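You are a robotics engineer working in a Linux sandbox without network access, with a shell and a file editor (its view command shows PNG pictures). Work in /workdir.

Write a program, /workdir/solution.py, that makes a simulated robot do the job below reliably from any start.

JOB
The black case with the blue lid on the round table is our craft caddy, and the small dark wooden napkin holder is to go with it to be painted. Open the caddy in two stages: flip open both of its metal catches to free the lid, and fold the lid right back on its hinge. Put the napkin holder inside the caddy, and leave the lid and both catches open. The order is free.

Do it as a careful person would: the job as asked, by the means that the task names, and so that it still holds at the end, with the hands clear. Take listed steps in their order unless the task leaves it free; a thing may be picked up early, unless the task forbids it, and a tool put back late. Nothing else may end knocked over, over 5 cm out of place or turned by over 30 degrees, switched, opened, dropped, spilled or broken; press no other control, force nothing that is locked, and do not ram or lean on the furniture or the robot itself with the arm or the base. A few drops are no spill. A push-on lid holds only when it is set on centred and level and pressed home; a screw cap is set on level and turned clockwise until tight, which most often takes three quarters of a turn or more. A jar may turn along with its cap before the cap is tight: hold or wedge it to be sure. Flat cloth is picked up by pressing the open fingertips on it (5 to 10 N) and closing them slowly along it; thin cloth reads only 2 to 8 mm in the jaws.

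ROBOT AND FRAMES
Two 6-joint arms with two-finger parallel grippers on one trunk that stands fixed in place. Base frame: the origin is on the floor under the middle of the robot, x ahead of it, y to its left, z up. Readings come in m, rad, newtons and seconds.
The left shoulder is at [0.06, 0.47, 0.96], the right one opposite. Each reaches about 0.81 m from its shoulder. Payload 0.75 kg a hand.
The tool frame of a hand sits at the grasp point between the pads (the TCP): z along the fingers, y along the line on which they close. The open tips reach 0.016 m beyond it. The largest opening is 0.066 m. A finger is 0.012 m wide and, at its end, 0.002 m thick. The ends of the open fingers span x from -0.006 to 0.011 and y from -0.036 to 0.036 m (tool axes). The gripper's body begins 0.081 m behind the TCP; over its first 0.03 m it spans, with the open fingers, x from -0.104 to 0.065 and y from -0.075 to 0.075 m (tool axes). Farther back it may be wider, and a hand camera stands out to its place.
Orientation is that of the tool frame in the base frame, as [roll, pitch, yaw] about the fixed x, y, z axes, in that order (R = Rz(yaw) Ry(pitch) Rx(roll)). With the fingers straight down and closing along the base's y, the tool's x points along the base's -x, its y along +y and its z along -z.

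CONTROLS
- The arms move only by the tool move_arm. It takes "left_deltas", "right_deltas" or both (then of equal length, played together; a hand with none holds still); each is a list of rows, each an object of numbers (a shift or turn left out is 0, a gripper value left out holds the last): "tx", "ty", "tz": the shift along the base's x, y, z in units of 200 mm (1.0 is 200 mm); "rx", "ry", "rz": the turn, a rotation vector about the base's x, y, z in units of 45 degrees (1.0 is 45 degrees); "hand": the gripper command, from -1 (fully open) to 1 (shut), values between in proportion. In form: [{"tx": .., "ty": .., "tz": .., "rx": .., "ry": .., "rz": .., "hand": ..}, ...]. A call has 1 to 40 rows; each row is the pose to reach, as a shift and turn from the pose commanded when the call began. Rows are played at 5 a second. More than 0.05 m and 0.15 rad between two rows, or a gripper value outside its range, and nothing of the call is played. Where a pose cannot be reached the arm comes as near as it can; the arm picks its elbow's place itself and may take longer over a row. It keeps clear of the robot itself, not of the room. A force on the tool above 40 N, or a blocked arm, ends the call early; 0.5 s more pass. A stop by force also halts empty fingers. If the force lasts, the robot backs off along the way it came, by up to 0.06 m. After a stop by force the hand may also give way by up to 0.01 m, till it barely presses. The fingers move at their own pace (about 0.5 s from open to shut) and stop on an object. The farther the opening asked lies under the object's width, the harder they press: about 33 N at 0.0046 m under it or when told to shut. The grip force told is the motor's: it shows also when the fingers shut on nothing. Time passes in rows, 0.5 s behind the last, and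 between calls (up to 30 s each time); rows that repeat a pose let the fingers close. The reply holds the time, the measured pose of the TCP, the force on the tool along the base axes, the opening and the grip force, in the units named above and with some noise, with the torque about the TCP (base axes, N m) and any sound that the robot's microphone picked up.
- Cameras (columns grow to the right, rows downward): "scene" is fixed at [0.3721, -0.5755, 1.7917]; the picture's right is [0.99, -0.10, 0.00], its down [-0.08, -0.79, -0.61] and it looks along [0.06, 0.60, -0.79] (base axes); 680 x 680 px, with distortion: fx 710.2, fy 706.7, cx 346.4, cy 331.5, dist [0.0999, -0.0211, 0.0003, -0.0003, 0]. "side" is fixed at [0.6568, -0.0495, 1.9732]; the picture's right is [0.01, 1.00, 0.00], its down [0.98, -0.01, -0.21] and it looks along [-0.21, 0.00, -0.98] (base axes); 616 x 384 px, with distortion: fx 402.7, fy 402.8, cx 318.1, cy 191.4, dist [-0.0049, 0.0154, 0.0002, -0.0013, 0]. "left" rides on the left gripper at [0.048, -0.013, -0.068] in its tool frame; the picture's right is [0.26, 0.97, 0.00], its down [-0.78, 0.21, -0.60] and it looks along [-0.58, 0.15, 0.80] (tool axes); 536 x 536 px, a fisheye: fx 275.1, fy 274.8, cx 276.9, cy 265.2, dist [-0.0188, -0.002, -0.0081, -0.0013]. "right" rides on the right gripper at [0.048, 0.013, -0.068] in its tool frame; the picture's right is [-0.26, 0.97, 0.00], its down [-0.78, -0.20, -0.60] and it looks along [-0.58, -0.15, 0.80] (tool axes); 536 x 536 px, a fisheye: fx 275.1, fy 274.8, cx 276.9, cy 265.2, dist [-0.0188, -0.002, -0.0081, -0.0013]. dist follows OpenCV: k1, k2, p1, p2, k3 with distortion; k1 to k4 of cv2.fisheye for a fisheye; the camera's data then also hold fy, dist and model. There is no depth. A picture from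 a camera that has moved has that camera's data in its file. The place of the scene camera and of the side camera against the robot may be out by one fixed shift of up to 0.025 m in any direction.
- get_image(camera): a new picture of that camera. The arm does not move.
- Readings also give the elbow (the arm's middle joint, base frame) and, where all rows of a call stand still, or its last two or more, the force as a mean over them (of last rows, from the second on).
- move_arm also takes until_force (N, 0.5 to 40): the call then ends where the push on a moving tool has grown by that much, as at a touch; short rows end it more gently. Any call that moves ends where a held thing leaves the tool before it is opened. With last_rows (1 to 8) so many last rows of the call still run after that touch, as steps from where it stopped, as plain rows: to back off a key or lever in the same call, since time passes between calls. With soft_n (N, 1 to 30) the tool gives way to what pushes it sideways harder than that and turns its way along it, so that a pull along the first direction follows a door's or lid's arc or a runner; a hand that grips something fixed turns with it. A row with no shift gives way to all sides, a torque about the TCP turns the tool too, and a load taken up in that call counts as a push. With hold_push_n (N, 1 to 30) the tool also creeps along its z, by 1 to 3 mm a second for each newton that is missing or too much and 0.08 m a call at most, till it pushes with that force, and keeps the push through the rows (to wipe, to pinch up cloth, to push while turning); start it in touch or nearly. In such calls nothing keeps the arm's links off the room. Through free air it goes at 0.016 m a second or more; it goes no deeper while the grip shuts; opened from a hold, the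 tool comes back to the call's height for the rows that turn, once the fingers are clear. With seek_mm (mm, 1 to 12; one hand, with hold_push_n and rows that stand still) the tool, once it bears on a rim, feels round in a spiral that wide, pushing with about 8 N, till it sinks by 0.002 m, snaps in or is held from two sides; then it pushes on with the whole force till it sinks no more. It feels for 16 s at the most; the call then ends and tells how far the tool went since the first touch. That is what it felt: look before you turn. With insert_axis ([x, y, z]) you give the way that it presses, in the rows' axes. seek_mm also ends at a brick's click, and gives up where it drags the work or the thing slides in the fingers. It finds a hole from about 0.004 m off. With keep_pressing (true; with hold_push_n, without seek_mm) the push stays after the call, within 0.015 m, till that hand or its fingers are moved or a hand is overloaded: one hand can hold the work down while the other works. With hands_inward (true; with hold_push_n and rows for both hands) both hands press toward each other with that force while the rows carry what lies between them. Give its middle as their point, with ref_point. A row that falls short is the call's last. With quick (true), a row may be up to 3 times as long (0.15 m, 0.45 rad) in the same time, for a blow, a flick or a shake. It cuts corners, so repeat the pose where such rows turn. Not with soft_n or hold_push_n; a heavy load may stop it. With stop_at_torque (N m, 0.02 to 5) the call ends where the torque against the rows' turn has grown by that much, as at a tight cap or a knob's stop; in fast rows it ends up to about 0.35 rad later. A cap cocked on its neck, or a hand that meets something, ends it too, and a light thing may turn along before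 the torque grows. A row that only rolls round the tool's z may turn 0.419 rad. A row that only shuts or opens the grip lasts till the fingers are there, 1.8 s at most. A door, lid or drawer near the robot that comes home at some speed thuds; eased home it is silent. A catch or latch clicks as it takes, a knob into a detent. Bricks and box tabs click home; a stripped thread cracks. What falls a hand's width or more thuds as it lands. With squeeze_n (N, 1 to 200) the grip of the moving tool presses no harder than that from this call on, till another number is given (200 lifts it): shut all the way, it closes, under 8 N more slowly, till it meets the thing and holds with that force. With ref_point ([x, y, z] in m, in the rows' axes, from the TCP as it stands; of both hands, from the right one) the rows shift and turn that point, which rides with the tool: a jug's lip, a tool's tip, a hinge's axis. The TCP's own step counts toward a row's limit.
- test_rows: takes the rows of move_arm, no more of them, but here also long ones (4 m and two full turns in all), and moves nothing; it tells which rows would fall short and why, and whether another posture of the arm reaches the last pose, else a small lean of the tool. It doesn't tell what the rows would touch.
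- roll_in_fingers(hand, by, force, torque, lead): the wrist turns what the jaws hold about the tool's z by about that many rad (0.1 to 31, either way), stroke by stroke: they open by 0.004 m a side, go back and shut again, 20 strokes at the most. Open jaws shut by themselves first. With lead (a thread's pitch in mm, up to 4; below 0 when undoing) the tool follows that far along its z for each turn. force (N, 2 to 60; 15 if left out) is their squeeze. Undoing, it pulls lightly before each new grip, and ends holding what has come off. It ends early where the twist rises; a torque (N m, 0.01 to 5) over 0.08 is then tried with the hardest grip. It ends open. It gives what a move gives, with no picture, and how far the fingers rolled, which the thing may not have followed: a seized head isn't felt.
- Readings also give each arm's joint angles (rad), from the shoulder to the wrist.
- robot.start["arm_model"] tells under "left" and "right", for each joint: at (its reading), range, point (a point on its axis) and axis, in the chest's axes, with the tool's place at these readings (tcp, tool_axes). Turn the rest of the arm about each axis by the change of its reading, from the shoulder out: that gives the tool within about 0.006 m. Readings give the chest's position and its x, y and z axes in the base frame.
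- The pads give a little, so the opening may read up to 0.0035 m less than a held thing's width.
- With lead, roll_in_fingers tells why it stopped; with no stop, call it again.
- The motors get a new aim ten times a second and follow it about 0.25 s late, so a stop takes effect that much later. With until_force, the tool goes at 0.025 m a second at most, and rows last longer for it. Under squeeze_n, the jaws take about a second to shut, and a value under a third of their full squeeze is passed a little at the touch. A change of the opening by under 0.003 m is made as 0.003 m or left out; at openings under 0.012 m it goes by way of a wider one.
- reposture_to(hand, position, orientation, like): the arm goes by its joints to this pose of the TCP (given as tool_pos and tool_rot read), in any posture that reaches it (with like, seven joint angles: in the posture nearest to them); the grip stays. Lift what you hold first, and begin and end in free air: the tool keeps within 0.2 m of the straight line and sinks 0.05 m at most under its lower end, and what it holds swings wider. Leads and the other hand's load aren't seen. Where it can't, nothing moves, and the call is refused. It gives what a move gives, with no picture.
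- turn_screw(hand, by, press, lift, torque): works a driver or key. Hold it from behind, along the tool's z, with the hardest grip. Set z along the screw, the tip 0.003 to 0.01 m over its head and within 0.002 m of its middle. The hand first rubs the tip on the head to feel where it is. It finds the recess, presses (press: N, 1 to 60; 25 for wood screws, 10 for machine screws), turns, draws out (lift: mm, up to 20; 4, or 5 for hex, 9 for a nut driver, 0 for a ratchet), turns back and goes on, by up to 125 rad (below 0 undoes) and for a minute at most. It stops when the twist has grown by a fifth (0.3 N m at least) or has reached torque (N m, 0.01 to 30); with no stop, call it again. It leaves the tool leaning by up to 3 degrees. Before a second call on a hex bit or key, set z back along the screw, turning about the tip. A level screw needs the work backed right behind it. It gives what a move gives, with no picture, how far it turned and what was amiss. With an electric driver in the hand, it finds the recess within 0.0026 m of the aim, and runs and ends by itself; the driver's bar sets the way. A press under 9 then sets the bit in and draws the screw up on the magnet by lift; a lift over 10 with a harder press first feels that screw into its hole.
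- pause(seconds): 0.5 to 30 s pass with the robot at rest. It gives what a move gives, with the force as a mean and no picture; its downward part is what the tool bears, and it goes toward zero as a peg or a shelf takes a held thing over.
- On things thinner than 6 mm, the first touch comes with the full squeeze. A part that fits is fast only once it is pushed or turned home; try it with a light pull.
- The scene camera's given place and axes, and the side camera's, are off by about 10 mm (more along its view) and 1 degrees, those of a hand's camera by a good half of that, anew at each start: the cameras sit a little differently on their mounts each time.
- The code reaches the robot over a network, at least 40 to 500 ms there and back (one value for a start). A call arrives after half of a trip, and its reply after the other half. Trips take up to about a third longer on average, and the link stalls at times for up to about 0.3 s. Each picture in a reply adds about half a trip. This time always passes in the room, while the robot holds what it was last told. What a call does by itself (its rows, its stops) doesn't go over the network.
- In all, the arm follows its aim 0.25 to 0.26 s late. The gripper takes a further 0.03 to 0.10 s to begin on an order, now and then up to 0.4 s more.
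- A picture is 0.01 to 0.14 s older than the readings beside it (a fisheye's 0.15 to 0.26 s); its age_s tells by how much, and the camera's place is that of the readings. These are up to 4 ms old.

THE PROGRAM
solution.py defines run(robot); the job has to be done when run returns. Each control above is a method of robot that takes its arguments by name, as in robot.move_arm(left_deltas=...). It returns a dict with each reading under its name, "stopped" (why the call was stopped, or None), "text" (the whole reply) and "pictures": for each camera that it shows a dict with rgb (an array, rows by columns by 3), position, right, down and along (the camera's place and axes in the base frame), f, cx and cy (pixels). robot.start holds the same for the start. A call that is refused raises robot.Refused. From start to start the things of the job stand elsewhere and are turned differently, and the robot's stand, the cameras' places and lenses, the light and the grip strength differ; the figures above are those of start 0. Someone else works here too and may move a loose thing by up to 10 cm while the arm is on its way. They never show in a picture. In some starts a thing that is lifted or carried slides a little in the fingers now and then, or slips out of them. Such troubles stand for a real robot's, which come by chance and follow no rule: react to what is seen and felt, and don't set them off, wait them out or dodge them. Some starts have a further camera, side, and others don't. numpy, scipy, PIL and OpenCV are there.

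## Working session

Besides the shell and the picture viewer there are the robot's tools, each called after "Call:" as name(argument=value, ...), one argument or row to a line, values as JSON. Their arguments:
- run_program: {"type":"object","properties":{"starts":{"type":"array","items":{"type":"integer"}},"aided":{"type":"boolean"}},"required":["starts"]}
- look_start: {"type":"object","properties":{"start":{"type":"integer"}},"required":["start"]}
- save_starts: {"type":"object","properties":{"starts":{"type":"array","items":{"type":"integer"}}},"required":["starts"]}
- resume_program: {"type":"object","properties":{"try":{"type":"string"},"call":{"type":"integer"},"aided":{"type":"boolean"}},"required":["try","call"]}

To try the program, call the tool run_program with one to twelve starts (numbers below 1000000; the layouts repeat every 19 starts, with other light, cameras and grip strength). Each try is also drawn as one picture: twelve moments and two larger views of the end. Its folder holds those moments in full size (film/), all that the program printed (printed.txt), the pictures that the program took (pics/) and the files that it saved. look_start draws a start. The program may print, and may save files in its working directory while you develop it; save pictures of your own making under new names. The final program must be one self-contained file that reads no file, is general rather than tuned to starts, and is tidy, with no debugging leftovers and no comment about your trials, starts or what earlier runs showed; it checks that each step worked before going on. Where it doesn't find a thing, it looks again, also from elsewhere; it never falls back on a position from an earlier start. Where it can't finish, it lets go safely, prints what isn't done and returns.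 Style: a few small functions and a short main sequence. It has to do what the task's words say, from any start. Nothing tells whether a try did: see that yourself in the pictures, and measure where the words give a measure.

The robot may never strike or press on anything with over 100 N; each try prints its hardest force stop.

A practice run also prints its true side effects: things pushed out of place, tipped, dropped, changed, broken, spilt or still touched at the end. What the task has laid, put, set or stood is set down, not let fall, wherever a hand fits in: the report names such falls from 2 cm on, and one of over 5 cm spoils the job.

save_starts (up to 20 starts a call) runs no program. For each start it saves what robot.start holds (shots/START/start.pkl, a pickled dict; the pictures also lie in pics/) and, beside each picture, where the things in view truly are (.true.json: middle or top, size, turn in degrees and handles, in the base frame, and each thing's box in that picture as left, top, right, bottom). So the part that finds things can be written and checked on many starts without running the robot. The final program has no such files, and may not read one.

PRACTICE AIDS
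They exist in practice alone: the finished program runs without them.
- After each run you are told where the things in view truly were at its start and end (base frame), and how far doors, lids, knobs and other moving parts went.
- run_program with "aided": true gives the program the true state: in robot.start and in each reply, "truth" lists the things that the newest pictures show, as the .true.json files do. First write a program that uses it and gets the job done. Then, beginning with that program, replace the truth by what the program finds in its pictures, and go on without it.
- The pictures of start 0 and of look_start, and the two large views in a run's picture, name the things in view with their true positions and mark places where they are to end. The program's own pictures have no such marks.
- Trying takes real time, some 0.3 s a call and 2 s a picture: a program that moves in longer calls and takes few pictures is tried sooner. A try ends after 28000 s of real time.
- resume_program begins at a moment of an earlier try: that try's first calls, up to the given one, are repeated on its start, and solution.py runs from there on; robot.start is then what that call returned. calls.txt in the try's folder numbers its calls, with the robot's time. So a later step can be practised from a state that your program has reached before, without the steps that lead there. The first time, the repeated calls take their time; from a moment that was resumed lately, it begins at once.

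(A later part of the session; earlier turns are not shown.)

```bash
cd /workdir; wc -l src/*.py dev/wrap.py; cat src/1_geometry.py src/4_arm.py
```

```text
   84 src/1_geometry.py
  253 src/2_models.py
  393 src/3_planning.py
  176 src/4_arm.py
  409 src/5_job.py
  100 dev/wrap.py
 1415 total
"""Open the craft caddy (both catches, then the lid) and stand the napkin holder in it.

Poses are 4x4 matrices, lengths metres, angles degrees. The caddy's frame has its origin on the
table under its middle, u along its length, v from the catches to the hinge and z up.
"""
import copy
from collections import namedtuple
from functools import partial
from itertools import product

import cv2
import numpy as np
from numpy.lib.stride_tricks import sliding_window_view
from numpy.linalg import inv, norm
from scipy.ndimage import gaussian_filter, label, map_coordinates
from scipy.sparse.csgraph import dijkstra
from scipy.spatial import ConvexHull
from scipy.spatial.distance import cdist
from scipy.spatial.transform import Rotation

U, V, UP = np.eye(3)
TABLE, TABLE_MIDDLE, TABLE_RADIUS = 0.83, (0.95, -0.05), 0.68


class Setback(Exception):
    """A step did not go as it should."""


# ---------------------------------------------------------------- geometry

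def shift(p):
    """Translation(s) by p."""
    p = np.asarray(p, float)
    T = np.tile(np.eye(4), p.shape[:-1] + (1, 1))
    T[..., :3, 3] = p
    return T


def spin(axis, degrees, point=(0, 0, 0)):
    """Rotation(s) about the unit axis through point."""
    a = np.radians(degrees)[..., None, None]
    K = np.zeros((4, 4))
    K[:3, :3] = np.cross(np.eye(3), axis)
    return shift(point) @ (np.eye(4) + np.sin(a) * K + (1 - np.cos(a)) * K @ K) @ shift(-np.asarray(point))


def pose(p, rotation):
    T = shift(p)
    T[..., :3, :3] = rotation.as_matrix()
    return T


def apply(T, points):
    return np.asarray(points) @ np.swapaxes(T[..., :3, :3], -1, -2) + (T[:3, 3] if T.ndim == 2 else T[..., None, :3, 3])


def rotvec(T):
    return Rotation.from_matrix(T[:3, :3]).as_rotvec()


def spread(*deviations):
    return np.diag(np.square(deviations))


def apart(A, B):
    """Distance and angle between two poses."""
    return np.array([norm((A - B)[:3, 3]), np.degrees(norm(rotvec(A @ inv(B))))])


def grid(*axes):
    return np.array(list(product(*axes)), float)


def level(T):
    """The upright pose on the table that is nearest to T."""
    return shift([T[0, 3], T[1, 3], TABLE]) @ spin(UP, np.degrees(np.arctan2(T[1, 0], T[0, 0])))


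def between(A, B, step, turn):
    """Poses after A up to B, at most step and turn (rad) apart."""
    d, w = (B - A)[:3, 3], rotvec(B @ inv(A))
    n = int(np.ceil(max(1, norm(d) / step, norm(w) / turn)))
    t = np.arange(1, n + 1)[:, None] / n
    return list(pose(A[:3, 3] + t * d, Rotation.from_rotvec(t * w) * Rotation.from_matrix(A[:3, :3])))


# ---------------------------------------------------------------- an arm

EMPTY, PLATE = 0.0015, 0.012


def sag(q):
    """How far the soft joints come to rest from their aim: by weight, and by friction when they were turning forward."""
    lift, forearm = np.radians([q[1], q[1] + q[2]])
    out = UPPER_ARM * np.sin(lift) + FOREARM * np.sin(forearm)
    return np.array([[0, 2.3 * out - 0.45, 1.1 * np.sin(forearm)**2, 0, -0.45, 0], [-0.25, -0.6 - out, -0.6, -0.15, -0.1, -0.15]])


def difference(A, B):
    """The turn, and the shift of the fingertips, that lead from tool pose B to A."""
    return np.r_[rotvec(A @ inv(B)), apply(A, TIP) - apply(B, TIP)]


def in_reach(side, T):
    """T, leaned about the fingertips toward the shoulder if the arm is too short for it."""
    wrist = apply(T, -WRIST * UP) - SHOULDER[side]
    over = norm(wrist) - 0.598
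    if over <= 0:
        return T
    axis = np.cross(T[:3, 2], wrist / norm(wrist))
    return spin(axis / norm(axis), min(12, np.degrees(over / WRIST / norm(axis))), apply(T, TIP)) @ T


class Arm:
    """Moves the true hand. That lies off the readings by the errors of the joints' zeros, and by a small offset."""

    def __init__(self, robot, side):
        self.robot, self.side, self.reply = robot, side, robot.start
        self.aim, self.aim_known = self.reading(), False
        self.opening, self.load, self.grip_index = WIDE, None, None
        self.zeros, self.doubt, self.offset = np.zeros(6), spread(1, 1, 1, 2, 2, 2), np.zeros(3)
        self.way, self.extra_sag = np.zeros(6), np.zeros((2, 6))
        self.eye, self.eye_match = None, -1
        self.find_eye(Picture(robot.start["pictures"][side]))

    def reading(self):
        return pose(self.reply[self.side + "_tool_pos"], Rotation.from_euler("xyz", self.reply[self.side + "_tool_rot"]))

    def angles(self):
        return joints(self.side, self.reading())[0] + self.zeros

    def tool(self):
        return shift(self.offset) @ links(self.side, self.angles())[1]

    def width(self):
        return self.reply[self.side + "_width"]

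    def above(self, T):
        return difference(self.tool(), T)[5]

    def find_eye(self, picture):
        """Find the tool's pose in the frame of its camera, from where that sees the open fingers."""
        fingers = finger_shape(self.width())
        moves = shift(grid(*[np.arange(-0.012, 0.013, 0.0015)] * 2, np.arange(-0.024, 0.025, 0.002)) @ picture.pose[:3, :3].T)
        tool = picture.search("dark", fingers, self.reading(), moves, 4)
        tool, match = picture.fit("dark", fingers, tool, spread(*[0.005] * 3, *[0.01] * 3), picture.pose, (8, 5, 3, 3))
        if match > self.eye_match:
            self.eye, self.eye_match = inv(picture.pose) @ tool, match

    def picture(self):
        reply = self.robot.get_image(camera=self.side)
        picture = Picture(reply["pictures"][self.side])
        if self.width() > 0.06 and self.eye_match < 0.8:
            self.find_eye(picture)
        picture.pose = self.tool() @ inv(self.eye)
        carried = [] if self.load is None else placed(self.load, HOLDER)
        picture.cover = placed(self.eye, finger_shape(self.width()) + carried, IGNORED)
        return picture

    def leverage(self):
        """How the tool turns and shifts with a degree of each joint."""
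        here, *turned = links(self.side, self.angles() + np.eye(7, 6, -1))[1]
        return np.column_stack([difference(T, here) for T in turned])

    def slack(self):
        """Covariance of the tool's pose."""
        return self.leverage() @ self.doubt @ self.leverage().T + spread(*[0.008] * 3, *[0.005] * 3)

    def correct(self, tool, slack):
        """Take note that the tool was seen at this pose: a step of a Kalman filter for the zeros."""
        J = self.leverage()
        gain = self.doubt @ J.T @ inv(slack)
        self.zeros = self.zeros + gain @ difference(tool, shift(-self.offset) @ self.tool())
        self.doubt = self.doubt - gain @ J @ self.doubt
        self.offset = self.offset + difference(tool, self.tool())[3:]

    def play(self, aims, openings):
        """Send the aims as they are; returns why the robot stopped, if it did."""
        for i in range(0, len(aims), 40):
            rows = [dict(zip(("tx", "ty", "tz", "rx", "ry", "rz", "hand"), map(float, [
                *(T - self.aim)[:3, 3] / 0.2, *rotvec(T @ inv(self.aim)) / (np.pi / 4), 1 - 2 * opening / WIDE])))
                for T, opening in zip(aims[i:i + 40], openings[i:i + 40])]
            self.reply = self.robot.move_arm(**{self.side + "_deltas": rows})
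            self.aim, self.opening = aims[i + len(rows) - 1], openings[i + len(rows) - 1]
            if self.reply["stopped"]:
                self.aim, self.aim_known = self.reading(), False
                break
        if self.load is not None and self.width() < EMPTY:
            self.load = None
            raise Setback("the napkin holder slipped out of the fingers")
        return self.reply["stopped"]

    def angles_for(self, T):
        return joints(self.side, in_reach(self.side, shift(-self.offset) @ T))[0]

    def aims_for(self, goals):
        """Aims that bring the soft arm through the goals."""
        aims, before = [self.aim], self.angles()
        for q in map(self.angles_for, goals):
            self.way, before = np.clip(self.way + (q - before) / 0.1, -1, 1), q
            weight, friction = sag(q) + self.extra_sag
            aim = q - self.zeros - weight - self.way * friction
            aim[2] = max(aim[2], 9)
            aims += between(aims[-1], links(self.side, aim)[1], 0.048, 0.145)
        return aims[1:] + aims[-1:]

    def move(self, path, opening=None, step=0.03):
        """Follow the path. Joint friction can trip the force stop, so go on as long as there is progress."""
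        goals = [T for A, B in zip([self.tool(), *path], path) for T in between(A, B, step, 0.12)]
        opening, left = self.opening if opening is None else opening, np.inf
        while self.play(aims := self.aims_for(goals), [opening] * len(aims)):
            goals = goals[np.argmin([norm(difference(T, self.tool()) * np.repeat([0.15, 1], 3)) for T in goals]):]
            if len(goals) >= left:
                raise Setback(f"the {self.side} arm is blocked")
            left = len(goals)

    def settle(self, path, opening=None, step=0.03, within=0.002):
        """Follow the path through free air, and learn how the joints sag till the hand rests on its end."""
        for _ in range(5):
            self.move(path, opening, step)
            error = np.clip(self.angles() - self.angles_for(path[-1]), -1.5, 1.5)
            self.extra_sag = np.clip(self.extra_sag + 0.4 * np.array([error, error * self.way]), -1.5, 1.5)
            if norm(difference(self.tool(), path[-1])[3:]) < within:
                return
            path = path[-1:]

    def travel(self, goal, blocks, opening=None):
        """Go to the goal by a way that is clear of the blocks."""
        hand = hand_points(max(self.opening, opening or 0), 0)
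        if self.load is not None:
            hand = np.vstack([hand, *(s.points for s in placed(self.load, HOLDER))])
        way = route(self.side, self.tool(), goal, blocks, hand)
        if not self.aim_known or opening not in (None, self.opening):
            self.move(way[:4], step=0.042)
            way = way[4:]
        if not self.aim_known:
            self.renew_aim()
        self.settle(way, opening, 0.042, 0.008)

    def renew_aim(self):
        """Rows count from the robot's last aim, which isn't told at the start or after a stop: set it outright."""
        self.reply = self.robot.reposture_to(hand=self.side, position=self.aim[:3, 3].tolist(),
                                             orientation=Rotation.from_matrix(self.aim[:3, :3]).as_euler("xyz").tolist(),
                                             like=list(self.reply[self.side + "_joint angles"]))
        self.aim_known = not self.reply["stopped"]

    def press(self, T, force):
        """Come down on T till the soft arm presses there with about that force."""
        depth = max(force * norm((T[:3, 3] - SHOULDER[self.side])[:2])**2 / 240, 0.005)
        for _ in range(4):
            goal = shift((min(self.above(T), 0.005) - depth) * UP) @ T
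            self.move([goal], step=0.01)
            if self.above(goal) > 0.7 * depth:
                return

    def grip(self, opening, rows=1):
        """Work the fingers while the arm holds still."""
        openings = [*np.linspace(self.opening, opening, rows + 1)[1:], opening, opening]
        if self.play([self.aim] * len(openings), openings):
            self.play([self.aim] * 3, [opening] * 3)
```

```bash
cd /workdir; cat src/3_planning.py
```

```text
# ---------------------------------------------------------------- kinematics and clearance

SHOULDER = {"left": np.array([0.06, 0.47, 0.96]), "right": np.array([0.06, -0.47, 0.96])}
OTHER = {"left": "right", "right": "left"}
UPPER_ARM, FOREARM, WRIST = 0.3058, 0.3, 0.2
PARKED = np.array([0, -19, 62, 0, 104, 0.0])
DOWN = spin(V, 180.0)
WIDE = 0.066
IMPOSSIBLE, HANDOVER = np.inf, 4

Plan = namedtuple("Plan", "cost side path")


def joints(side, T):
    """Joint angles that put the tool at T, and the distance from shoulder to wrist."""
    w = T[..., :3, 3] - WRIST * T[..., :3, 2] - SHOULDER[side]
    stretch = norm(w, axis=-1)
    d = np.clip(stretch, 0.05, UPPER_ARM + FOREARM - 1e-4)
    waist = np.degrees(np.arctan2(w[..., 1], w[..., 0]))
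    lift = np.degrees(np.arccos(w[..., 2] / stretch) - np.arccos((UPPER_ARM**2 + d**2 - FOREARM**2) / (2 * UPPER_ARM * d)))
    elbow = np.degrees(np.arccos((d**2 - UPPER_ARM**2 - FOREARM**2) / (2 * UPPER_ARM * FOREARM)))
    M = spin(V, -lift - elbow) @ spin(UP, -waist) @ T
    wrist = np.degrees([np.arctan2(M[..., 1, 2], M[..., 0, 2]), np.arccos(np.clip(M[..., 2, 2], -1, 1)),
                        np.arctan2(M[..., 2, 1], -M[..., 2, 0])])
    return np.stack([waist, lift, elbow, *wrist], -1), stretch


def links(side, q):
    """Poses of elbow and tool at the joint angles q."""
    q = np.moveaxis(q, -1, 0)
    elbow = shift(SHOULDER[side]) @ spin(UP, q[0]) @ spin(V, q[1]) @ shift(UPPER_ARM * UP) @ spin(V, q[2])
    return elbow, elbow @ shift(FOREARM * UP) @ spin(UP, q[3]) @ spin(V, q[4]) @ spin(UP, q[5]) @ shift(WRIST * UP)


def ridges(width, depths):
    """Points on the outer edges of the fingers, so far behind their ends."""
    return np.array([(x, s * (width / 2 + 0.002 + 0.4 * d), 0.0155 - d) for d in depths for s in (-1, 1)
                     for x in (-0.0006 - 0.33 * d, 0.0093 + 0.22 * d)])


def hand_points(width, free_depth):
    """Points that outline the hand, leaving out the fingers' last free_depth."""
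    half = max(0.06, width / 2 + 0.042)
    return np.vstack([ridges(width, np.linspace(free_depth, 0.07, 4)),
                      grid(np.linspace(-0.04, 0.035, 4), np.linspace(-half, half, 6), [-0.111, -0.072]),
                      grid([-0.104, -0.075], [-0.023, 0.023], [-0.13, -0.105, -0.081]),
                      grid([0.065], [-0.03, 0, 0.03], [-0.085, -0.06])])


def distance(points, blocks):
    """Distance from points (..., n, 3) to the nearest of the blocks, each a pose and two corners."""
    nearest = np.inf
    for T, low, high in blocks:
        p = apply(inv(T), points)
        x, y, z = np.moveaxis(np.maximum(low - p, p - high), -1, 0)
        outside = np.sqrt(np.maximum(x, 0)**2 + np.maximum(y, 0)**2 + np.maximum(z, 0)**2)
        nearest = np.minimum(nearest, outside + np.minimum(np.maximum(np.maximum(x, y), z), 0))
    return nearest


def excess(x, easy, limit):
    """A cost that grows from 0 at easy to 1 at the limit of what is possible."""
    e = np.maximum((x - easy) / (limit - easy), 0)
    return np.where(e > 1, IMPOSSIBLE, e**2)


def strain(side, paths):
    """How near each path (..., poses, 4, 4) comes to the limits of the arm."""
    q, stretch = joints(side, paths)
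    jump = np.abs(np.diff(q, axis=-2, prepend=q[..., :1, :])).max(-1)
    terms = [3 * excess(stretch, 0.53, 0.593), excess(stretch, 0.26, 0.19), excess(q[..., 1], 68, 79),
             excess(q[..., 4], 35, 14), excess(q[..., 4], 105, 120), excess(jump, 50, 100),
             excess(np.abs(q[..., 3]), 120, 165), excess(np.abs(q[..., 5]), 120, 165)]
    return sum(t.max(-1) for t in terms)


def arm_gap(side, paths, blocks):
    """Clearance of forearm and wrist at each pose."""
    elbow, _ = links(side, joints(side, paths)[0])
    spine = [apply(elbow, np.outer(np.linspace(0, FOREARM, 7), UP)), apply(paths, np.outer([-0.17, -0.14], UP))]
    return distance(np.concatenate(spine, -2), blocks).min(-1) - 0.04


def room(side, paths, blocks, hand, margin=0.025):
    """Clearance at each pose, in margins; the nearer the fingertips, the less of it is needed."""
    wanted = np.clip(0.2 * np.abs(hand[:, 2] - 0.0155), 0.005, margin)
    return np.minimum((distance(apply(paths, hand), blocks) / wanted).min(-1), arm_gap(side, paths, blocks) / margin)


def costs(side, paths, blocks, width, preference=0.0):
    """The cost of each path; clearance is only worked out for paths within reach."""
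    cost = strain(side, paths) + preference
    good = cost < IMPOSSIBLE
    if good.any():
        cost[good] += 3 * excess(room(side, paths[good], blocks, hand_points(width, 0.025)).min(-1), 1, 0.15)
    return cost


def best(paths, blocks, width, preference, sides=tuple(SHOULDER)):
    found = {side: costs(side, paths, blocks, width, preference) for side in sides}
    return min((Plan(c.min(), side, paths[c.argmin()]) for side, c in found.items()), key=lambda p: p.cost)


def feasible(plan, what):
    if plan.cost == IMPOSSIBLE:
        raise Setback(f"{what} is out of reach")
    return plan


class Scene:
    """Where the things stand. For planning, caddy and lid may hold one value for each pose of a path."""

    def __init__(self):
        self.caddy = self.holder = None
        self.catches, self.lid, self.clutter = dict.fromkeys(CATCHES, 0.0), 0.0, []

    def but(self, **changes):
        other = copy.copy(self)
        vars(other).update(changes)
        return other

    def but_catch(self, u):
        return self.but(catches={k: a for k, a in self.catches.items() if k != u})

    def shape(self):
        return caddy_shape(self.catches, self.lid)

    def loose_blocks(self):
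        holder = [] if self.holder is None else [(self.holder, *HOLDER_BOUNDS)]
        return holder + [(shift(p), (-0.02, -0.02, -0.02), (0.02, 0.02, 0.025)) for p in self.clutter]

    def blocks(self, height=0.04):
        """What the arms keep clear of: the table up to that height, the trunk, the wall and the things."""
        blocks = self.loose_blocks() + [(np.eye(4), *corners) for corners in [
            ((-9, -9, -9), (9, 9, TABLE + (0.2 if self.caddy is None else height))),
            ((-9, -9, -9), (0.21, 9, 0.9)), ((0.2, 0.62, -9), (9, 9, 9))]]
        if self.caddy is not None:
            top = self.caddy @ lid_turn(self.lid)
            blocks += [(top, (-0.2, -0.102, 0.124), (0.2, 0.104, LID_TOP)), (top, (-0.08, -0.01, LID_TOP), (0.08, 0.01, 0.195))]
            blocks += [(self.caddy, (a, c, 0), (b, d, RIM)) for a, b, c, d in
                       [(-0.2, 0.2, -0.104, -0.095), (-0.2, 0.2, 0.095, 0.106), (-0.2, -0.191, -0.1, 0.1), (0.191, 0.2, -0.1, 0.1)]]
            blocks += [(self.caddy @ catch_turn(u, a), (-0.016, -0.13, 0.1), (0.016, HOOK_EDGE, 0.184)) for u, a in self.catches.items()]
        return blocks


def detours(side, T):
    """Joint angles near T that are drawn back, sideways or up."""
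    q = joints(side, T)[0]
    home = (SHOULDER[side] - T[:3, 3]) * [1, 1, 0]
    home /= norm(home)
    ways = np.array([UP, home, -T[:3, 2], 0.7 * (home + UP), np.cross(UP, home), np.cross(home, UP)])
    moved = shift(np.vstack([0.07 * ways, 0.16 * ways])) @ T
    drawn = [q + k * (PARKED - q) * [0, 1, 1, 0, wrist, 0] for k, wrist in ((0.5, 0), (1, 0), (1, 1))]
    return [*joints(side, moved[strain(side, np.stack([moved, [T] * len(moved)], 1)) < IMPOSSIBLE])[0], *drawn]


def route(side, start, goal, blocks, hand):
    """The shortest way by the joints from start to goal that keeps the hand's points well clear of the blocks."""
    def gap(poses):
        return np.minimum(distance(apply(poses, hand), blocks).min(-1), arm_gap(side, poses, blocks))

    ends = np.array([start, goal])
    for extra in ([], detours(side, start) + detours(side, goal)):
        nodes = np.array([*joints(side, ends)[0], *extra])
        i, j = np.triu_indices(len(nodes), 1)
        legs = links(side, np.linspace(nodes[i], nodes[j], 13, axis=1))[1]
        from_ends = norm(legs[..., None, :3, 3] - ends[:, :3, 3], axis=-1)
        lack = np.maximum(np.minimum(0.06, (gap(ends) + 0.3 * from_ends).min(-1)) - gap(legs), 0)
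        if lack.max() < 0.003:
            break
    length = 0.02 + norm(np.diff(legs[..., :3, 3], axis=1), axis=-1).sum(1) + 0.001 * np.abs(nodes[i] - nodes[j]).max(1)
    graph = np.zeros((len(nodes), len(nodes)))
    graph[i, j] = length * (1 + 30 * lack.mean(1)) + 1500 * lack.max(1)**2
    before = dijkstra(graph, directed=False, indices=1, return_predecessors=True)[1]
    chain = [0]
    while chain[-1] != 1:
        chain.append(before[chain[-1]])
    return links(side, np.vstack([np.linspace(nodes[a], nodes[b], 11)[1:] for a, b in zip(chain, chain[1:])]))[1]


# ---------------------------------------------------------------- the manoeuvres, in the caddy's frame

TIP = np.array([0.0045, 0, 0.0155])
CLOSED_TIP = ridges(0, np.linspace(0, 0.03, 31))


def release_path(u, skew, lean, roll):
    """Above the catch, then shut fingertips on the lid right behind its hook, the outer one tilted up."""
    R = spin(UP, skew) @ spin(U, -11.0) @ spin(V, lean) @ DOWN @ spin(UP, roll)
    points = apply(R, CLOSED_TIP)
    low = points[:, 2].min()
    beside_hook = points[points[:, 2] < low + 0.005]
    x, y, _ = beside_hook[beside_hook[:, 1].argmin()]
    on_lid = shift([u - x - 0.01 * np.sin(np.radians(skew)), HOOK_EDGE + 0.007 - y, LID_TOP - low]) @ R
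    return shift([(0, -0.03, 0.025) - 0.06 * R[:3, 2], (0, 0, 0.013), (0, 0, 0)]) @ on_lid


def fold_path(u, lean, outward, roll):
    """Two strokes: against the hook to open it half way, then down the inside of its plate."""
    R = spin(U, outward) @ spin(V, lean) @ DOWN @ spin(UP, roll)
    corners = apply(R, CLOSED_TIP[:4])
    tip = corners.mean(0) * [1, 1, 0] + corners.min(0) * UP
    way = [(-0.091, 0.197), (-0.091, 0.183), (-0.112, 0.175), (-0.135, 0.172), (-0.155, 0.162), (-0.15, 0.195),
           (-0.122, 0.195), (-0.124, 0.175), (-0.126, 0.16), (-0.145, 0.143), (-0.16, 0.122), (-0.164, 0.088), (-0.155, 0.17)]
    way = np.array([(u, v, z) for v, z in way]) - tip
    above = way[0] + (0, -0.035, 0.01) - 0.06 * R[:3, 2]
    return shift([above, *way, above]) @ R


LIP_ANGLES = np.array([0, 0, 0, 0, 8, 18, 30, 42, 54, 66, 78, 86.0])


def lip_path(u, yaw, swing, pitch, roll):
    """Shut fingertips under the lid's lip, pressed lightly into its corner while the lid swings up."""
    t = np.minimum(LIP_ANGLES / 70, 1)
    R = spin(UP, yaw + t * swing) @ spin(U, 90 - pitch - 8 * t) @ DOWN @ spin(UP, roll + 90)
    lid = lid_turn(LIP_ANGLES)
    points = apply(inv(lid) @ R, CLOSED_TIP) - inv(lid)[:, None, :3, 3]
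    front = points[..., 1].max(1)
    top = np.where(points[..., 1] > front[:, None] - 0.006, points[..., 2], -1).max(1)
    inward = np.interp(LIP_ANGLES, [0, 42, 54, 78], [0.002, 0.008, 0.014, 0.035])
    where = np.column_stack([u - points[:, :4, 0].mean(1), -0.104 + inward - front, 0.127 - top])
    where[:3] += [(0, -0.05, 0.04), (0, -0.022, -0.012), (0, 0, -0.012)]
    R[:, :3, 3] = apply(lid, where[:, None])[:, 0]
    return R


def handle_grip(u, lean, rock, roll, back):
    """Fingers across the carrying handle, or so far back from there."""
    return (shift([u, 0, 0.1913]) @ spin(U, rock) @ spin(V, lean) @ DOWN @ spin(UP, roll)
            @ shift(np.multiply.outer(0.011 - back, UP) - TIP))


HANDLE_ANGLES = np.array([0, 0, 0, 10, 25, 40, 55, 70, 85, 103, LID_OPEN])


def handle_path(u, lean, lean_end, lead, roll):
    """The lid swung by its handle; the hand turns less than the lid, so that the bar rocks in the jaws."""
    t = np.minimum(HANDLE_ANGLES / 85, 1)
    rock = -lead + t * (lead + 18) + (HANDLE_ANGLES > 85) * 12
    back = np.array([0.085, 0.04, 0, 0, 0, 0, 0, 0, 0, 0, 0.05])
    return lid_turn(HANDLE_ANGLES) @ handle_grip(u, lean + t * (lean_end - lean), rock, roll, back)


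def plan_release(scene, u):
    options = grid(range(-30, 31, 10), range(-32, 33, 8), (0, 180))
    paths = scene.caddy @ np.array([release_path(u, *o) for o in options])
    camera_under = np.maximum(-paths[:, 0, 2, 0], 0)
    return best(paths, scene.but_catch(u).blocks(), 0.02, ((options[:, :2] / (20, 35))**2).sum(1) + 3 * camera_under)


def plan_fold(scene, u):
    options = grid(range(-54, 55, 6), (-6, 0, 8, 16, 24), (0, 90, 180, 270))
    paths = scene.caddy @ np.array([fold_path(u, *o) for o in options])
    return best(paths, scene.but_catch(u).blocks(), 0, ((options[:, :2] / (50, 30))**2).sum(1) + options[:, 2] % 180 / 180)


def plan_lip(scene, sides):
    options = grid((-0.014, 0, 0.014), range(-40, 41, 10), (-30, 0, 30), (8, 16), (0, 90, 180, 270))
    paths = scene.caddy @ np.array([lip_path(*o) for o in options])
    blocks = scene.but(lid=np.where(LIP_ANGLES > 50, LID_OPEN, LIP_ANGLES)).blocks()
    return best(paths, blocks, 0, ((options[:, :4] / (0.02, 35, 50, 14))**2).sum(1), sides)


def plan_handle(scene, sides):
    options = grid((-0.035, 0, 0.035), range(-48, 49, 8), range(-48, 49, 8), (0, 12), (0, 180))
    u, lean, lean_end, lead = options[:, :4].T
    sensible = (np.abs(lean - lean_end) <= 24) & (u * lean >= 0)
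    preference = (u / 0.06)**2 + (lean / 60)**2 + ((lean - lean_end) / 40)**2 + (lead / 25)**2
    paths = scene.caddy @ np.array([handle_path(*o) for o in options[sensible]])
    return best(paths, scene.but(lid=HANDLE_ANGLES).blocks(), 0.03, preference[sensible], sides)


def plan_slide(scene, target):
    """Down on the handle, across to where the caddy is to stand, and up again."""
    options = grid((-0.04, 0, 0.04), range(-48, 49, 8), range(-24, 25, 8), (0, 180))
    grips = np.array([handle_grip(*o, np.array([0.085, 0.04, 0, 0, 0.06])) for o in options])
    stands = np.array([scene.caddy] * 3 + [target] * 2)
    return best(stands @ grips, scene.but(caddy=stands).blocks(), 0.03, ((options[:, :3] / (0.06, 60, 20))**2).sum(1))


def crowding(scene, target):
    """The cost of the caddy coming near the table's edge, the robot's trunk or other things on its way to the target."""
    way = np.array(between(scene.caddy, target, 0.03, 0.1))
    swept = apply(way, grid(np.linspace(-0.197, 0.197, 21), np.linspace(-0.1, 0.1, 11), [0.02])).reshape(-1, 3)
    return (excess(TABLE_RADIUS - norm(target[:2, 3] - TABLE_MIDDLE), 0.14, 0.08) + excess(swept[:, 0].min(), 0.27, 0.22)
            + 3 * excess(np.min(distance(swept, scene.loose_blocks())), 0.07, 0.015))


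def plan_view(side, eye, point, blocks):
    """A pose from which the hand camera looks down on the point."""
    options = grid((0.24, 0.32, 0.42), range(0, 360, 20), (10, 25, 40, 55), range(-90, 91, 45))
    far, around, tilt, roll = options.T
    cameras = (shift(point) @ spin(UP, around) @ spin(V, tilt) @ shift(np.outer(far, UP)) @ DOWN
               @ spin(UP, roll + 90) @ spin(U, -12.0))
    return best((cameras @ eye)[:, None], blocks, WIDE, (far / 0.3)**2 + (tilt / 45)**2, [side])


# ---------------------------------------------------------------- the napkin holder's way, in its own frame

GRIPS = grid(range(-75, 76, 15), (-1, 1), (0, 180))
AJAR = 0.04


def plate_grips(back=0.0, lean=1.0):
    """Fingers on one plate of the holder, leaning along it; or so far back, and with that share of the lean."""
    where = np.column_stack([-0.028 * np.clip(GRIPS[:, 0] / 30, -1, 1), 0.0218 * GRIPS[:, 1], np.full(len(GRIPS), 0.058)])
    return shift(where) @ spin(V, -lean * GRIPS[:, 0]) @ DOWN @ spin(UP, GRIPS[:, 2]) @ shift(-back * UP)


def pick_paths(holder):
    """For each grip: a look from above, in front of the plate, on it, and lifted."""
    ways = [plate_grips(0.095, 0.5), plate_grips(0.055), plate_grips(), shift(0.04 * UP) @ plate_grips()]
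    return holder @ np.stack(ways, 1)


def place_paths(caddy, grip):
    """Ways down to the caddy's floor for a holder gripped so, and how near a wall each leaves it."""
    spots = grid(np.linspace(-0.125, 0.125, 11), (-0.04, -0.02, 0, 0.02, 0.04), [FLOOR], range(0, 360, 15))
    stands = shift(spots[:, :3]) @ spin(UP, spots[:, 3])
    gap = ((0.19, 0.094) - np.abs(apply(stands, grid((-0.05, 0.05), (-0.025, 0.025), [0])))[..., :2]).min((1, 2))
    roomy = gap > 0.02
    return caddy @ shift(np.outer((0.15, 0.075, 0), UP)) @ stands[roomy, None] @ grip, excess(gap[roomy], 0.045, 0.02)


def plan_place(scene, side, grip):
    paths, preference = place_paths(scene.caddy, grip)
    return best(paths, scene.blocks(0), 0.03, preference, [side])


def pair_costs():
    """How near two hands come to each other, for each pair of grips."""
    hands = apply(plate_grips(), hand_points(0.03, 0))
    gaps = np.array([[cdist(a, b).min() for b in hands] for a in hands])
    return np.where(np.abs(GRIPS[:, :1] - GRIPS[:, 0]) < 85, IMPOSSIBLE, 3 * excess(gaps, 0.055, 0.03))


PAIR_COSTS = pair_costs()


def meeting_places(caddy, blocks):
    """Poses of the holder in the air where it may change hands, and how little each is liked."""
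    spots = grid((0.36, 0.42, 0.48, 0.54), np.arange(-0.16, 0.25, 0.08), TABLE + np.array([0.06, 0.17, 0.26]), range(0, 360, 30))
    stands = shift(spots[:, :3]) @ spin(UP, spots[:, 3])
    clear = distance(apply(stands, np.vstack([s.points for s in HOLDER])), blocks).min(1) > 0.035
    return stands[clear], (4 * (spots[:, 2] - TABLE) + (norm(spots[:, :2] - caddy[:2, 3], axis=1) / 0.2)**2)[clear]


def meeting_costs(side, stands, blocks, wanted):
    """The cost of each wanted grip at each meeting place."""
    cost = np.full((len(GRIPS), len(stands)), IMPOSSIBLE)
    ways = np.stack([plate_grips(0.07), plate_grips()], 1)
    for i in np.flatnonzero(wanted):
        cost[i] = costs(side, stands[:, None] @ ways[i], blocks, AJAR)
    return cost


def plan_delivery(scene, side, wanted):
    """For each wanted grip of that hand: the cost of getting the holder into the open caddy,
    and the other hand's grip and the meeting place if it has to change hands."""
    scene = scene.but(lid=LID_OPEN, holder=None)

    def placing(hand, which):
        return np.array([plan_place(scene, hand, g).cost if w else IMPOSSIBLE for g, w in zip(plate_grips(), which)])

    plans = [(cost, None, None) for cost in placing(side, wanted)]
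    if min(p[0] for p in plans) > HANDOVER:
        taking, blocks = placing(OTHER[side], PAIR_COSTS[wanted].min(0) < IMPOSSIBLE), scene.blocks(0)
        stands, dislike = meeting_places(scene.caddy, blocks)
        give = meeting_costs(side, stands, blocks, wanted) + dislike + HANDOVER
        take = meeting_costs(OTHER[side], stands, blocks, taking < IMPOSSIBLE) + taking[:, None]
        for i in np.flatnonzero(wanted):
            total = give[i] + take + PAIR_COSTS[i, :, None]
            j, k = np.unravel_index(total.argmin(), total.shape)
            plans[i] = min(plans[i], (total[j, k], j, stands[k]), key=lambda p: p[0])
    return plans


def pick_costs(scene, side):
    return costs(side, pick_paths(scene.holder), scene.but(holder=None).blocks(0), AJAR, (GRIPS[:, 0] / 70)**2)


def plan_pick(scene, sides):
    """The cost, hand and grip that serve best for the holder's whole way."""
    plans = [(IMPOSSIBLE, None, None)]
    for side in sides:
        cost = pick_costs(scene, side)
        if cost.min() < IMPOSSIBLE:
            cost += [p[0] for p in plan_delivery(scene, side, cost < IMPOSSIBLE)]
            plans.append((cost.min(), side, cost.argmin()))
    return min(plans, key=lambda p: p[0])
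```

```bash
cd /workdir; cat src/5_job.py
```

```text
# ---------------------------------------------------------------- what is known of the table

class Table(Scene):
    """The things on the table as they were last seen, and the arms that work on them."""

    def __init__(self, robot):
        super().__init__()
        self.robot = robot
        self.arms = {side: Arm(robot, side) for side in SHOULDER}
        self.cameras, self.home, self.touched = {}, None, False

    def carrier(self):
        return next((arm for arm in self.arms.values() if arm.load is not None), None)

    def free_sides(self):
        return [side for side, arm in self.arms.items() if arm.load is None]

    def park(self, side):
        arm, goal = self.arms[side], links(side, PARKED)[1]
        if apart(arm.tool(), goal)[0] > 0.05:
            arm.travel(goal, self.blocks(), WIDE if arm.load is None else None)

    def bring(self, side, goal, opening=None, height=0.04):
        """Get the other arm out of the way and bring this one to the goal."""
        self.park(OTHER[side])
        self.arms[side].travel(goal, self.blocks(height), opening)
        return self.arms[side]

    def overlook(self, point):
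        """Bring the empty hand that does it most easily to where it looks down on the point."""
        plans = [plan_view(side, self.arms[side].eye, point, self.blocks()) for side in self.free_sides()]
        plan = feasible(min(plans, key=lambda p: p.cost), "a good place to look from")
        return self.bring(plan.side, plan.path[0], WIDE)

    def fixed_picture(self, name):
        picture = Picture(self.robot.get_image(camera=name)["pictures"][name])
        picture.pose = self.cameras.get(name, picture.pose)
        return picture

    def views(self, points=()):
        """Pictures of the table, each with how far off a thing may seem in it: from fixed cameras, then from the hands."""
        for name in self.cameras:
            yield self.fixed_picture(name), ON_TABLE
        for point in points:
            yield self.overlook(point).picture(), SEEN_FROM_HAND

    def survey(self):
        """Find the caddy, and set the fixed cameras right by it and by a hand's view of it."""
        pictures = {name: self.fixed_picture(name) for name in sorted(set(self.robot.start["pictures"]) - set(SHOULDER))}
        seen = {name: T for name in pictures for T, match in [find_caddy(pictures[name])] if match > 0.5}
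        self.caddy = level(next(iter(seen.values())) if seen else self.look_round())
        arm = self.overlook(apply(self.caddy, LID_TOP * UP))
        self.register(arm, 0.056, spread(0, 0, 0.015, 0.03, 0.03, 0))
        error = arm.offset * [1, 1, 0]
        arm.offset = arm.offset - error
        self.caddy = self.home = shift(-error) @ self.caddy
        self.cameras = {name: self.caddy @ inv(T) @ pictures[name].pose for name, T in seen.items() if apart(T, self.caddy)[1] < 15}
        for name, picture in pictures.items():
            picture.pose = self.cameras.get(name, picture.pose)
        pictures.update({side: Picture(self.robot.start["pictures"][side]) for side in SHOULDER})
        self.clutter = [p for picture in pictures.values() for p in find_clutter(self.behind_caddy(picture))]

    def look_round(self):
        for y in (-0.2, 0.1):
            T, match = find_caddy(self.overlook(np.array([0.55, y, TABLE + LID_TOP])).picture())
            if match > 0.4:
                return T
        raise Setback("the caddy is not to be seen")

    def register(self, arm, reach=0.016, caddy_slack=0):
        """Learn from the hand's view of the caddy where the hand truly is. Returns the picture."""
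        picture = arm.picture()
        tool, slack = arm.tool(), arm.slack() + caddy_slack
        T = picture.search("blue", self.shape(), self.caddy, slides(reach, 0.008), 8)
        T, match = picture.fit("blue", self.shape(), T, slack, shift(apply(tool, TIP)))
        if match < 0.3:
            raise Setback("the hand doesn't see the caddy where it should be")
        arm.correct(self.caddy @ inv(T) @ tool, slack)
        picture.pose = self.caddy @ inv(T) @ picture.pose
        return picture

    def spot_caddy(self, picture, slack):
        """Where the picture shows the caddy, or None."""
        fits = [picture.fit("blue", self.shape(), self.caddy, slack, reaches=(12, 8, 5, 4, 3))]
        T = picture.search("blue", self.shape(), self.caddy, slides(0.152, 0.008, (-12, -6, 0, 6, 12), self.caddy[:3, 3]), 5)
        fits += [picture.fit("blue", self.shape(), T, slack, reaches=(12, 8, 5, 4, 3))]
        T, match = max(fits, key=lambda f: f[1])
        return level(T) if match > 0.45 else None

    def track(self):
        """See where the caddy stands now. A move that isn't the robot's own gives it a new home."""
        for picture, slack in self.views([apply(self.caddy, RIM * UP)]):
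            T = self.spot_caddy(picture, slack)
            if T is not None:
                if not self.touched and apart(T, self.caddy)[0] > 0.02:
                    self.home = T @ inv(self.caddy) @ self.home
                self.caddy, self.touched = T, False
                return
        raise Setback("the caddy is not to be seen")

    def approach(self, plan, what):
        """Bring the hand to the start of the plan, and make sure from there of where the caddy is."""
        empty = self.arms[feasible(plan, what).side].load is None
        arm = self.bring(plan.side, plan.path[0], WIDE if empty else None, 0.04 * empty)
        T = next((T for view in self.views() if (T := self.spot_caddy(*view)) is not None), self.caddy)
        if (apart(T, self.caddy) > (0.015, 4)).any():
            raise Setback("the caddy has been moved")
        if empty:
            self.register(arm)
        self.touched = True
        return arm

    def read_catch(self, arm, u):
        """See from the hand how much of the lid the hook still covers."""
        angles = (FREED, 12.0, 6.0, 0.0)
        self.catches[u] = FREED
        picture = self.register(arm)
        shapes = [caddy_shape({**self.catches, u: a}, 0) for a in angles]
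        points = grid(u + np.linspace(-0.012, 0.012, 7), np.linspace(-0.135, -0.078, 39), (0.15, 0.165, 0.183))
        self.catches[u] = angles[picture.likeliest(self.caddy, shapes, points)]

    def read_lid(self):
        angles = (0.0, 35.0, 70.0, LID_OPEN)
        points = apply(lid_turn(angles), grid(np.linspace(-0.18, 0.18, 19), np.linspace(-0.09, 0.09, 10), [0.15])).reshape(-1, 3)
        picture, _ = next(self.views([apply(self.caddy, RIM * UP)]))
        self.lid = angles[picture.likeliest(self.caddy, [caddy_shape(self.catches, a) for a in angles], points)]

    def behind_caddy(self, picture):
        """The picture, with the caddy noted as something that hides part of it."""
        picture.cover = picture.cover + placed(inv(picture.pose) @ self.caddy, self.shape(), IGNORED)
        return picture

    def find_holder(self):
        near = [] if self.holder is None else [self.holder[:3, 3]]
        for picture, slack in self.views(near + list(grid([0.52], (0.28, 0.05, -0.4), [TABLE]))):
            T, match = find_holder(self.behind_caddy(picture), self.caddy, slack)
            if match > 0.55:
                self.holder = level(T)
                return
        raise Setback("the napkin holder is not to be seen")


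# ---------------------------------------------------------------- sliding the caddy into reach and back

def take_handle(arm, path):
    """Come down astride the carrying handle till the fingertips touch the lid, and grip it."""
    arm.settle(path[1:2], 0.05)
    arm.press(path[2], 4)
    arm.grip(0)
    if not 0.012 < arm.width() < 0.032:
        arm.grip(0.05)
        arm.move(path[1::-1])
        raise Setback("the fingers missed the caddy's handle")


def slide_caddy(table, target):
    plan = plan_slide(table, target)
    arm = table.approach(plan, "the caddy's handle")
    take_handle(arm, plan.path)
    try:
        arm.move([shift(arm.above(plan.path[2]) * UP) @ plan.path[3]], step=0.008)
    finally:
        arm.grip(0.05)
    arm.move([arm.tool() @ inv(plan.path[3]) @ plan.path[4]])
    table.caddy = target
    table.track()
    if apart(table.caddy, target)[0] > 0.025:
        raise Setback("the caddy didn't come along")


def make_reachable(table, cost_in, centre, radii, turns):
    """Slide the caddy to a place round centre if it has strayed from there, or if that makes the coming work much easier."""
    strayed = (apart(table.caddy, centre) > (max(radii) + 0.008, max(turns) + 5)).any()
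    least, choice = IMPOSSIBLE if strayed else cost_in(table, IMPOSSIBLE) - 3, None
    if least < 4:
        return
    for turn, (radius, angle) in product(turns, [(0, 0), *product(radii, range(100, 261, 20))]):
        target = shift(apply(spin(UP, angle), radius * U)) @ centre @ spin(UP, turn)
        cost = (apart(target, table.home) / (0.03, 10)).sum() + crowding(table, target)
        if cost < least:
            cost += plan_slide(table, target).cost / 2
        if cost < least:
            cost += cost_in(table.but(caddy=target), least - cost)
        if cost < least:
            least, choice = cost, target
    if choice is not None:
        slide_caddy(table, choice)


# ---------------------------------------------------------------- the catches

def release_catch(table, u, attempt):
    """Press the shut fingertips on the lid behind the hook and spread them: one holds the caddy, one pushes the hook."""
    plan = plan_release(table, u)
    arm = table.approach(plan, "a catch")
    above, near, on_lid = shift((0, -0.003, 0.003)[attempt % 3] * table.caddy[:3, 1]) @ plan.path
    arm.settle([near], 0)
    arm.press(on_lid, 20 if attempt else 16)
    arm.grip(0.055, rows=7)
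    arm.move([near, above])
    arm.grip(WIDE)
    table.track()
    table.read_catch(arm, u)
    if table.catches[u] < FREE:
        raise Setback("a catch stays shut")


def fold_catch(table, u):
    """Push the freed catch out and down till the fingertip rests on it at its stop."""
    plan = plan_fold(table, u)
    arm = table.approach(plan, "a catch")
    arm.settle(plan.path[1:2], 0)
    for stroke in (plan.path[2:4], plan.path[4:9], plan.path[9:-2]):
        arm.move(stroke, step=0.012)
        held_up = arm.above(stroke[-1])
        if held_up > 0.007:
            break
    at_stop = RIM - 0.035 + 0.005 < apply(inv(table.caddy) @ arm.tool(), TIP)[2] < RIM + 0.015 and held_up > 0.005
    arm.settle([shift(0.03 * UP) @ arm.tool(), plan.path[-1]], within=0.01)
    arm.grip(WIDE)
    table.track()
    table.read_catch(arm, u)
    if table.catches[u] < FREE or not at_stop:
        raise Setback("a catch isn't right open")
    table.catches[u] = CATCH_OPEN


def catch_cost(u, scene, limit):
    """How hard the work that is left on that catch would be, if that is under the limit."""
    cost = 1.5 * plan_release(scene, u).cost if scene.catches[u] < FREE else 0
    return max(cost, 1.5 * plan_fold(scene, u).cost) if cost < limit else cost


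def open_catch(table, attempt, u):
    table.track()
    make_reachable(table, partial(catch_cost, u), table.caddy, np.arange(0.025, 0.16, 0.025), [0])
    if table.catches[u] < FREE:
        release_catch(table, u, attempt)
    fold_catch(table, u)


# ---------------------------------------------------------------- the lid

def swing_by_lip(arm, path):
    arm.settle(path[1:2], 0)
    arm.move(path[2:], step=0.012)


def swing_by_handle(arm, path):
    take_handle(arm, path)
    try:
        arm.move(path[3:-1], step=0.012)
    finally:
        arm.grip(0.05)
    arm.move(path[-1:])


def plan_lid(scene, sides):
    """The easier way to swing the lid: a plan, and the function that carries it out."""
    return min((plan_lip(scene, sides), swing_by_lip), (plan_handle(scene, sides), swing_by_handle), key=lambda p: p[0].cost)


def lid_first_cost(scene, limit):
    cost = plan_lid(scene, scene.free_sides())[0].cost
    if cost < limit and scene.holder is not None:
        cost += plan_pick(scene.but(lid=LID_OPEN), SHOULDER)[0] / 4
    return cost


def holder_first_cost(scene, limit):
    """How hard the rest is if one hand takes the holder out of the lid's way first; and that hand."""
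    options = [(IMPOSSIBLE, None)]
    for side in SHOULDER if scene.holder is not None and limit > 4 else ():
        cost = 4 + plan_lid(scene.but(holder=None), [OTHER[side]])[0].cost
        options.append((cost + plan_pick(scene, [side])[0] / 4 if cost < limit else cost, side))
    return min(options, key=lambda o: o[0])


def lid_cost(scene, limit):
    cost = lid_first_cost(scene, limit)
    return min(cost, holder_first_cost(scene, min(cost, limit))[0])


def open_lid(table, attempt):
    if attempt:
        table.read_lid()
    table.track()
    if table.lid == LID_OPEN:
        return
    if table.carrier() is None:
        table.find_holder()
    make_reachable(table, lid_cost, table.home, [0.026], [0, -14, 14])
    late = lid_first_cost(table, IMPOSSIBLE)
    early, side = holder_first_cost(table, late)
    if early < late:
        pick_holder(table, [side])
    plan, swing = plan_lid(table, table.free_sides())
    swing(table.approach(plan, "the lid"), plan.path)
    table.lid = LID_OPEN
    table.park(plan.side)
    table.read_lid()
    table.track()
    if table.lid != LID_OPEN:
        raise Setback("the lid isn't right back")


# ---------------------------------------------------------------- the napkin holder

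def take_plate(arm, holder, grip):
    """Go in on the holder with that grip and shut the fingers; draw back if they miss."""
    before, on_plate = pick_paths(holder)[grip, 1:3]
    arm.settle([before], AJAR, within=0.003)
    arm.move([on_plate], step=0.015)
    arm.grip(0)
    if not EMPTY < arm.width() < PLATE:
        arm.grip(AJAR)
        arm.move([before])
        raise Setback("the fingers missed the napkin holder")
    arm.load, arm.grip_index = inv(plate_grips()[grip]), grip


def pick_holder(table, sides):
    """Look at the holder from close by, and take it by one of its plates."""
    cost, side, grip = plan_pick(table, sides)
    if cost == IMPOSSIBLE:
        raise Setback("the napkin holder is out of reach")
    arm = table.bring(side, pick_paths(table.holder)[grip, 0], WIDE, height=0)
    T, match = find_nearby(table.behind_caddy(arm.picture()), HOLDER, table.holder, SEEN_FROM_HAND)
    if match < 0.45:
        raise Setback("the napkin holder is not where it was")
    take_plate(arm, T, grip)
    table.holder = None
    arm.move(pick_paths(T)[grip, 3:], step=0.02)


def hand_over(table, giver, grip, stand):
    """Hold the holder out at stand, let the other hand take it with that grip, and draw back."""
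    taker, given = table.arms[OTHER[giver.side]], stand @ inv(giver.load)
    table.bring(giver.side, given, height=0).settle([given], within=0.003)
    blocks = table.but(holder=stand).blocks(0) + [(given, (-0.105, -0.06, -0.25), (0.065, 0.06, -0.06))]
    taker.travel(stand @ plate_grips(0.08)[grip], blocks, WIDE)
    shape = HOLDER + placed(inv(giver.load), finger_shape(giver.width()), IGNORED)
    T, match = find_nearby(taker.picture(), shape, stand, spread(*[0.06] * 3, *[0.02] * 3), (-0.014, -0.007, 0, 0.007, 0.014))
    take_plate(taker, T if match > 0.4 else stand, grip)
    giver.load = None
    giver.grip(AJAR)
    giver.move([given @ shift(-0.07 * UP)], step=0.02)


def set_down(arm, path):
    """Lower the holder along the path till the ground bears it, let go and draw back."""
    arm.settle([path[0], shift(0.025 * UP) @ path[2]], step=0.02, within=0.003)
    arm.press(path[2], 5)
    arm.move([shift(-0.002 * UP) @ arm.tool()])
    arm.load = None
    arm.grip(0.03, rows=2)
    arm.move(path[1::-1], step=0.02)


def stow_holder(table, attempt):
    table.track()
    if table.carrier() is None:
        table.find_holder()
        pick_holder(table, SHOULDER)
    arm = table.carrier()
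    _, grip, stand = plan_delivery(table, arm.side, np.arange(len(GRIPS)) == arm.grip_index)[arm.grip_index]
    if grip is not None:
        hand_over(table, arm, grip, stand)
    arm = table.carrier()
    plan = plan_place(table, arm.side, inv(arm.load))
    set_down(table.approach(plan, "the inside of the caddy"), plan.path)


# ---------------------------------------------------------------- the job

def look_over(table, attempt):
    table.survey()
    table.find_holder()


def withdraw(table, attempt):
    for side in SHOULDER:
        table.park(side)


def persist(table, attempts, step, *args):
    """Try the step till it works, and tell whether it did."""
    for attempt in range(attempts):
        try:
            step(table, attempt, *args)
            return True
        except (Setback, table.robot.Refused) as setback:
            print(f"Setback: {setback}.")
    return False


def run(robot):
    table = Table(robot)
    if not persist(table, 3, look_over):
        print("Not done: nothing, as the caddy and the napkin holder were not both found.")
    elif not all(persist(table, 7, open_catch, u) for u in sorted(CATCHES, key=lambda u: -apply(table.caddy, u * U)[0])):
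        print("Not done: a catch, the lid and the napkin holder.")
    elif not persist(table, 5, open_lid):
        print("Not done: the lid and the napkin holder.")
    elif not persist(table, 6, stow_holder):
        print("Not done: the napkin holder is not in the caddy.")
    persist(table, 2, withdraw)
```

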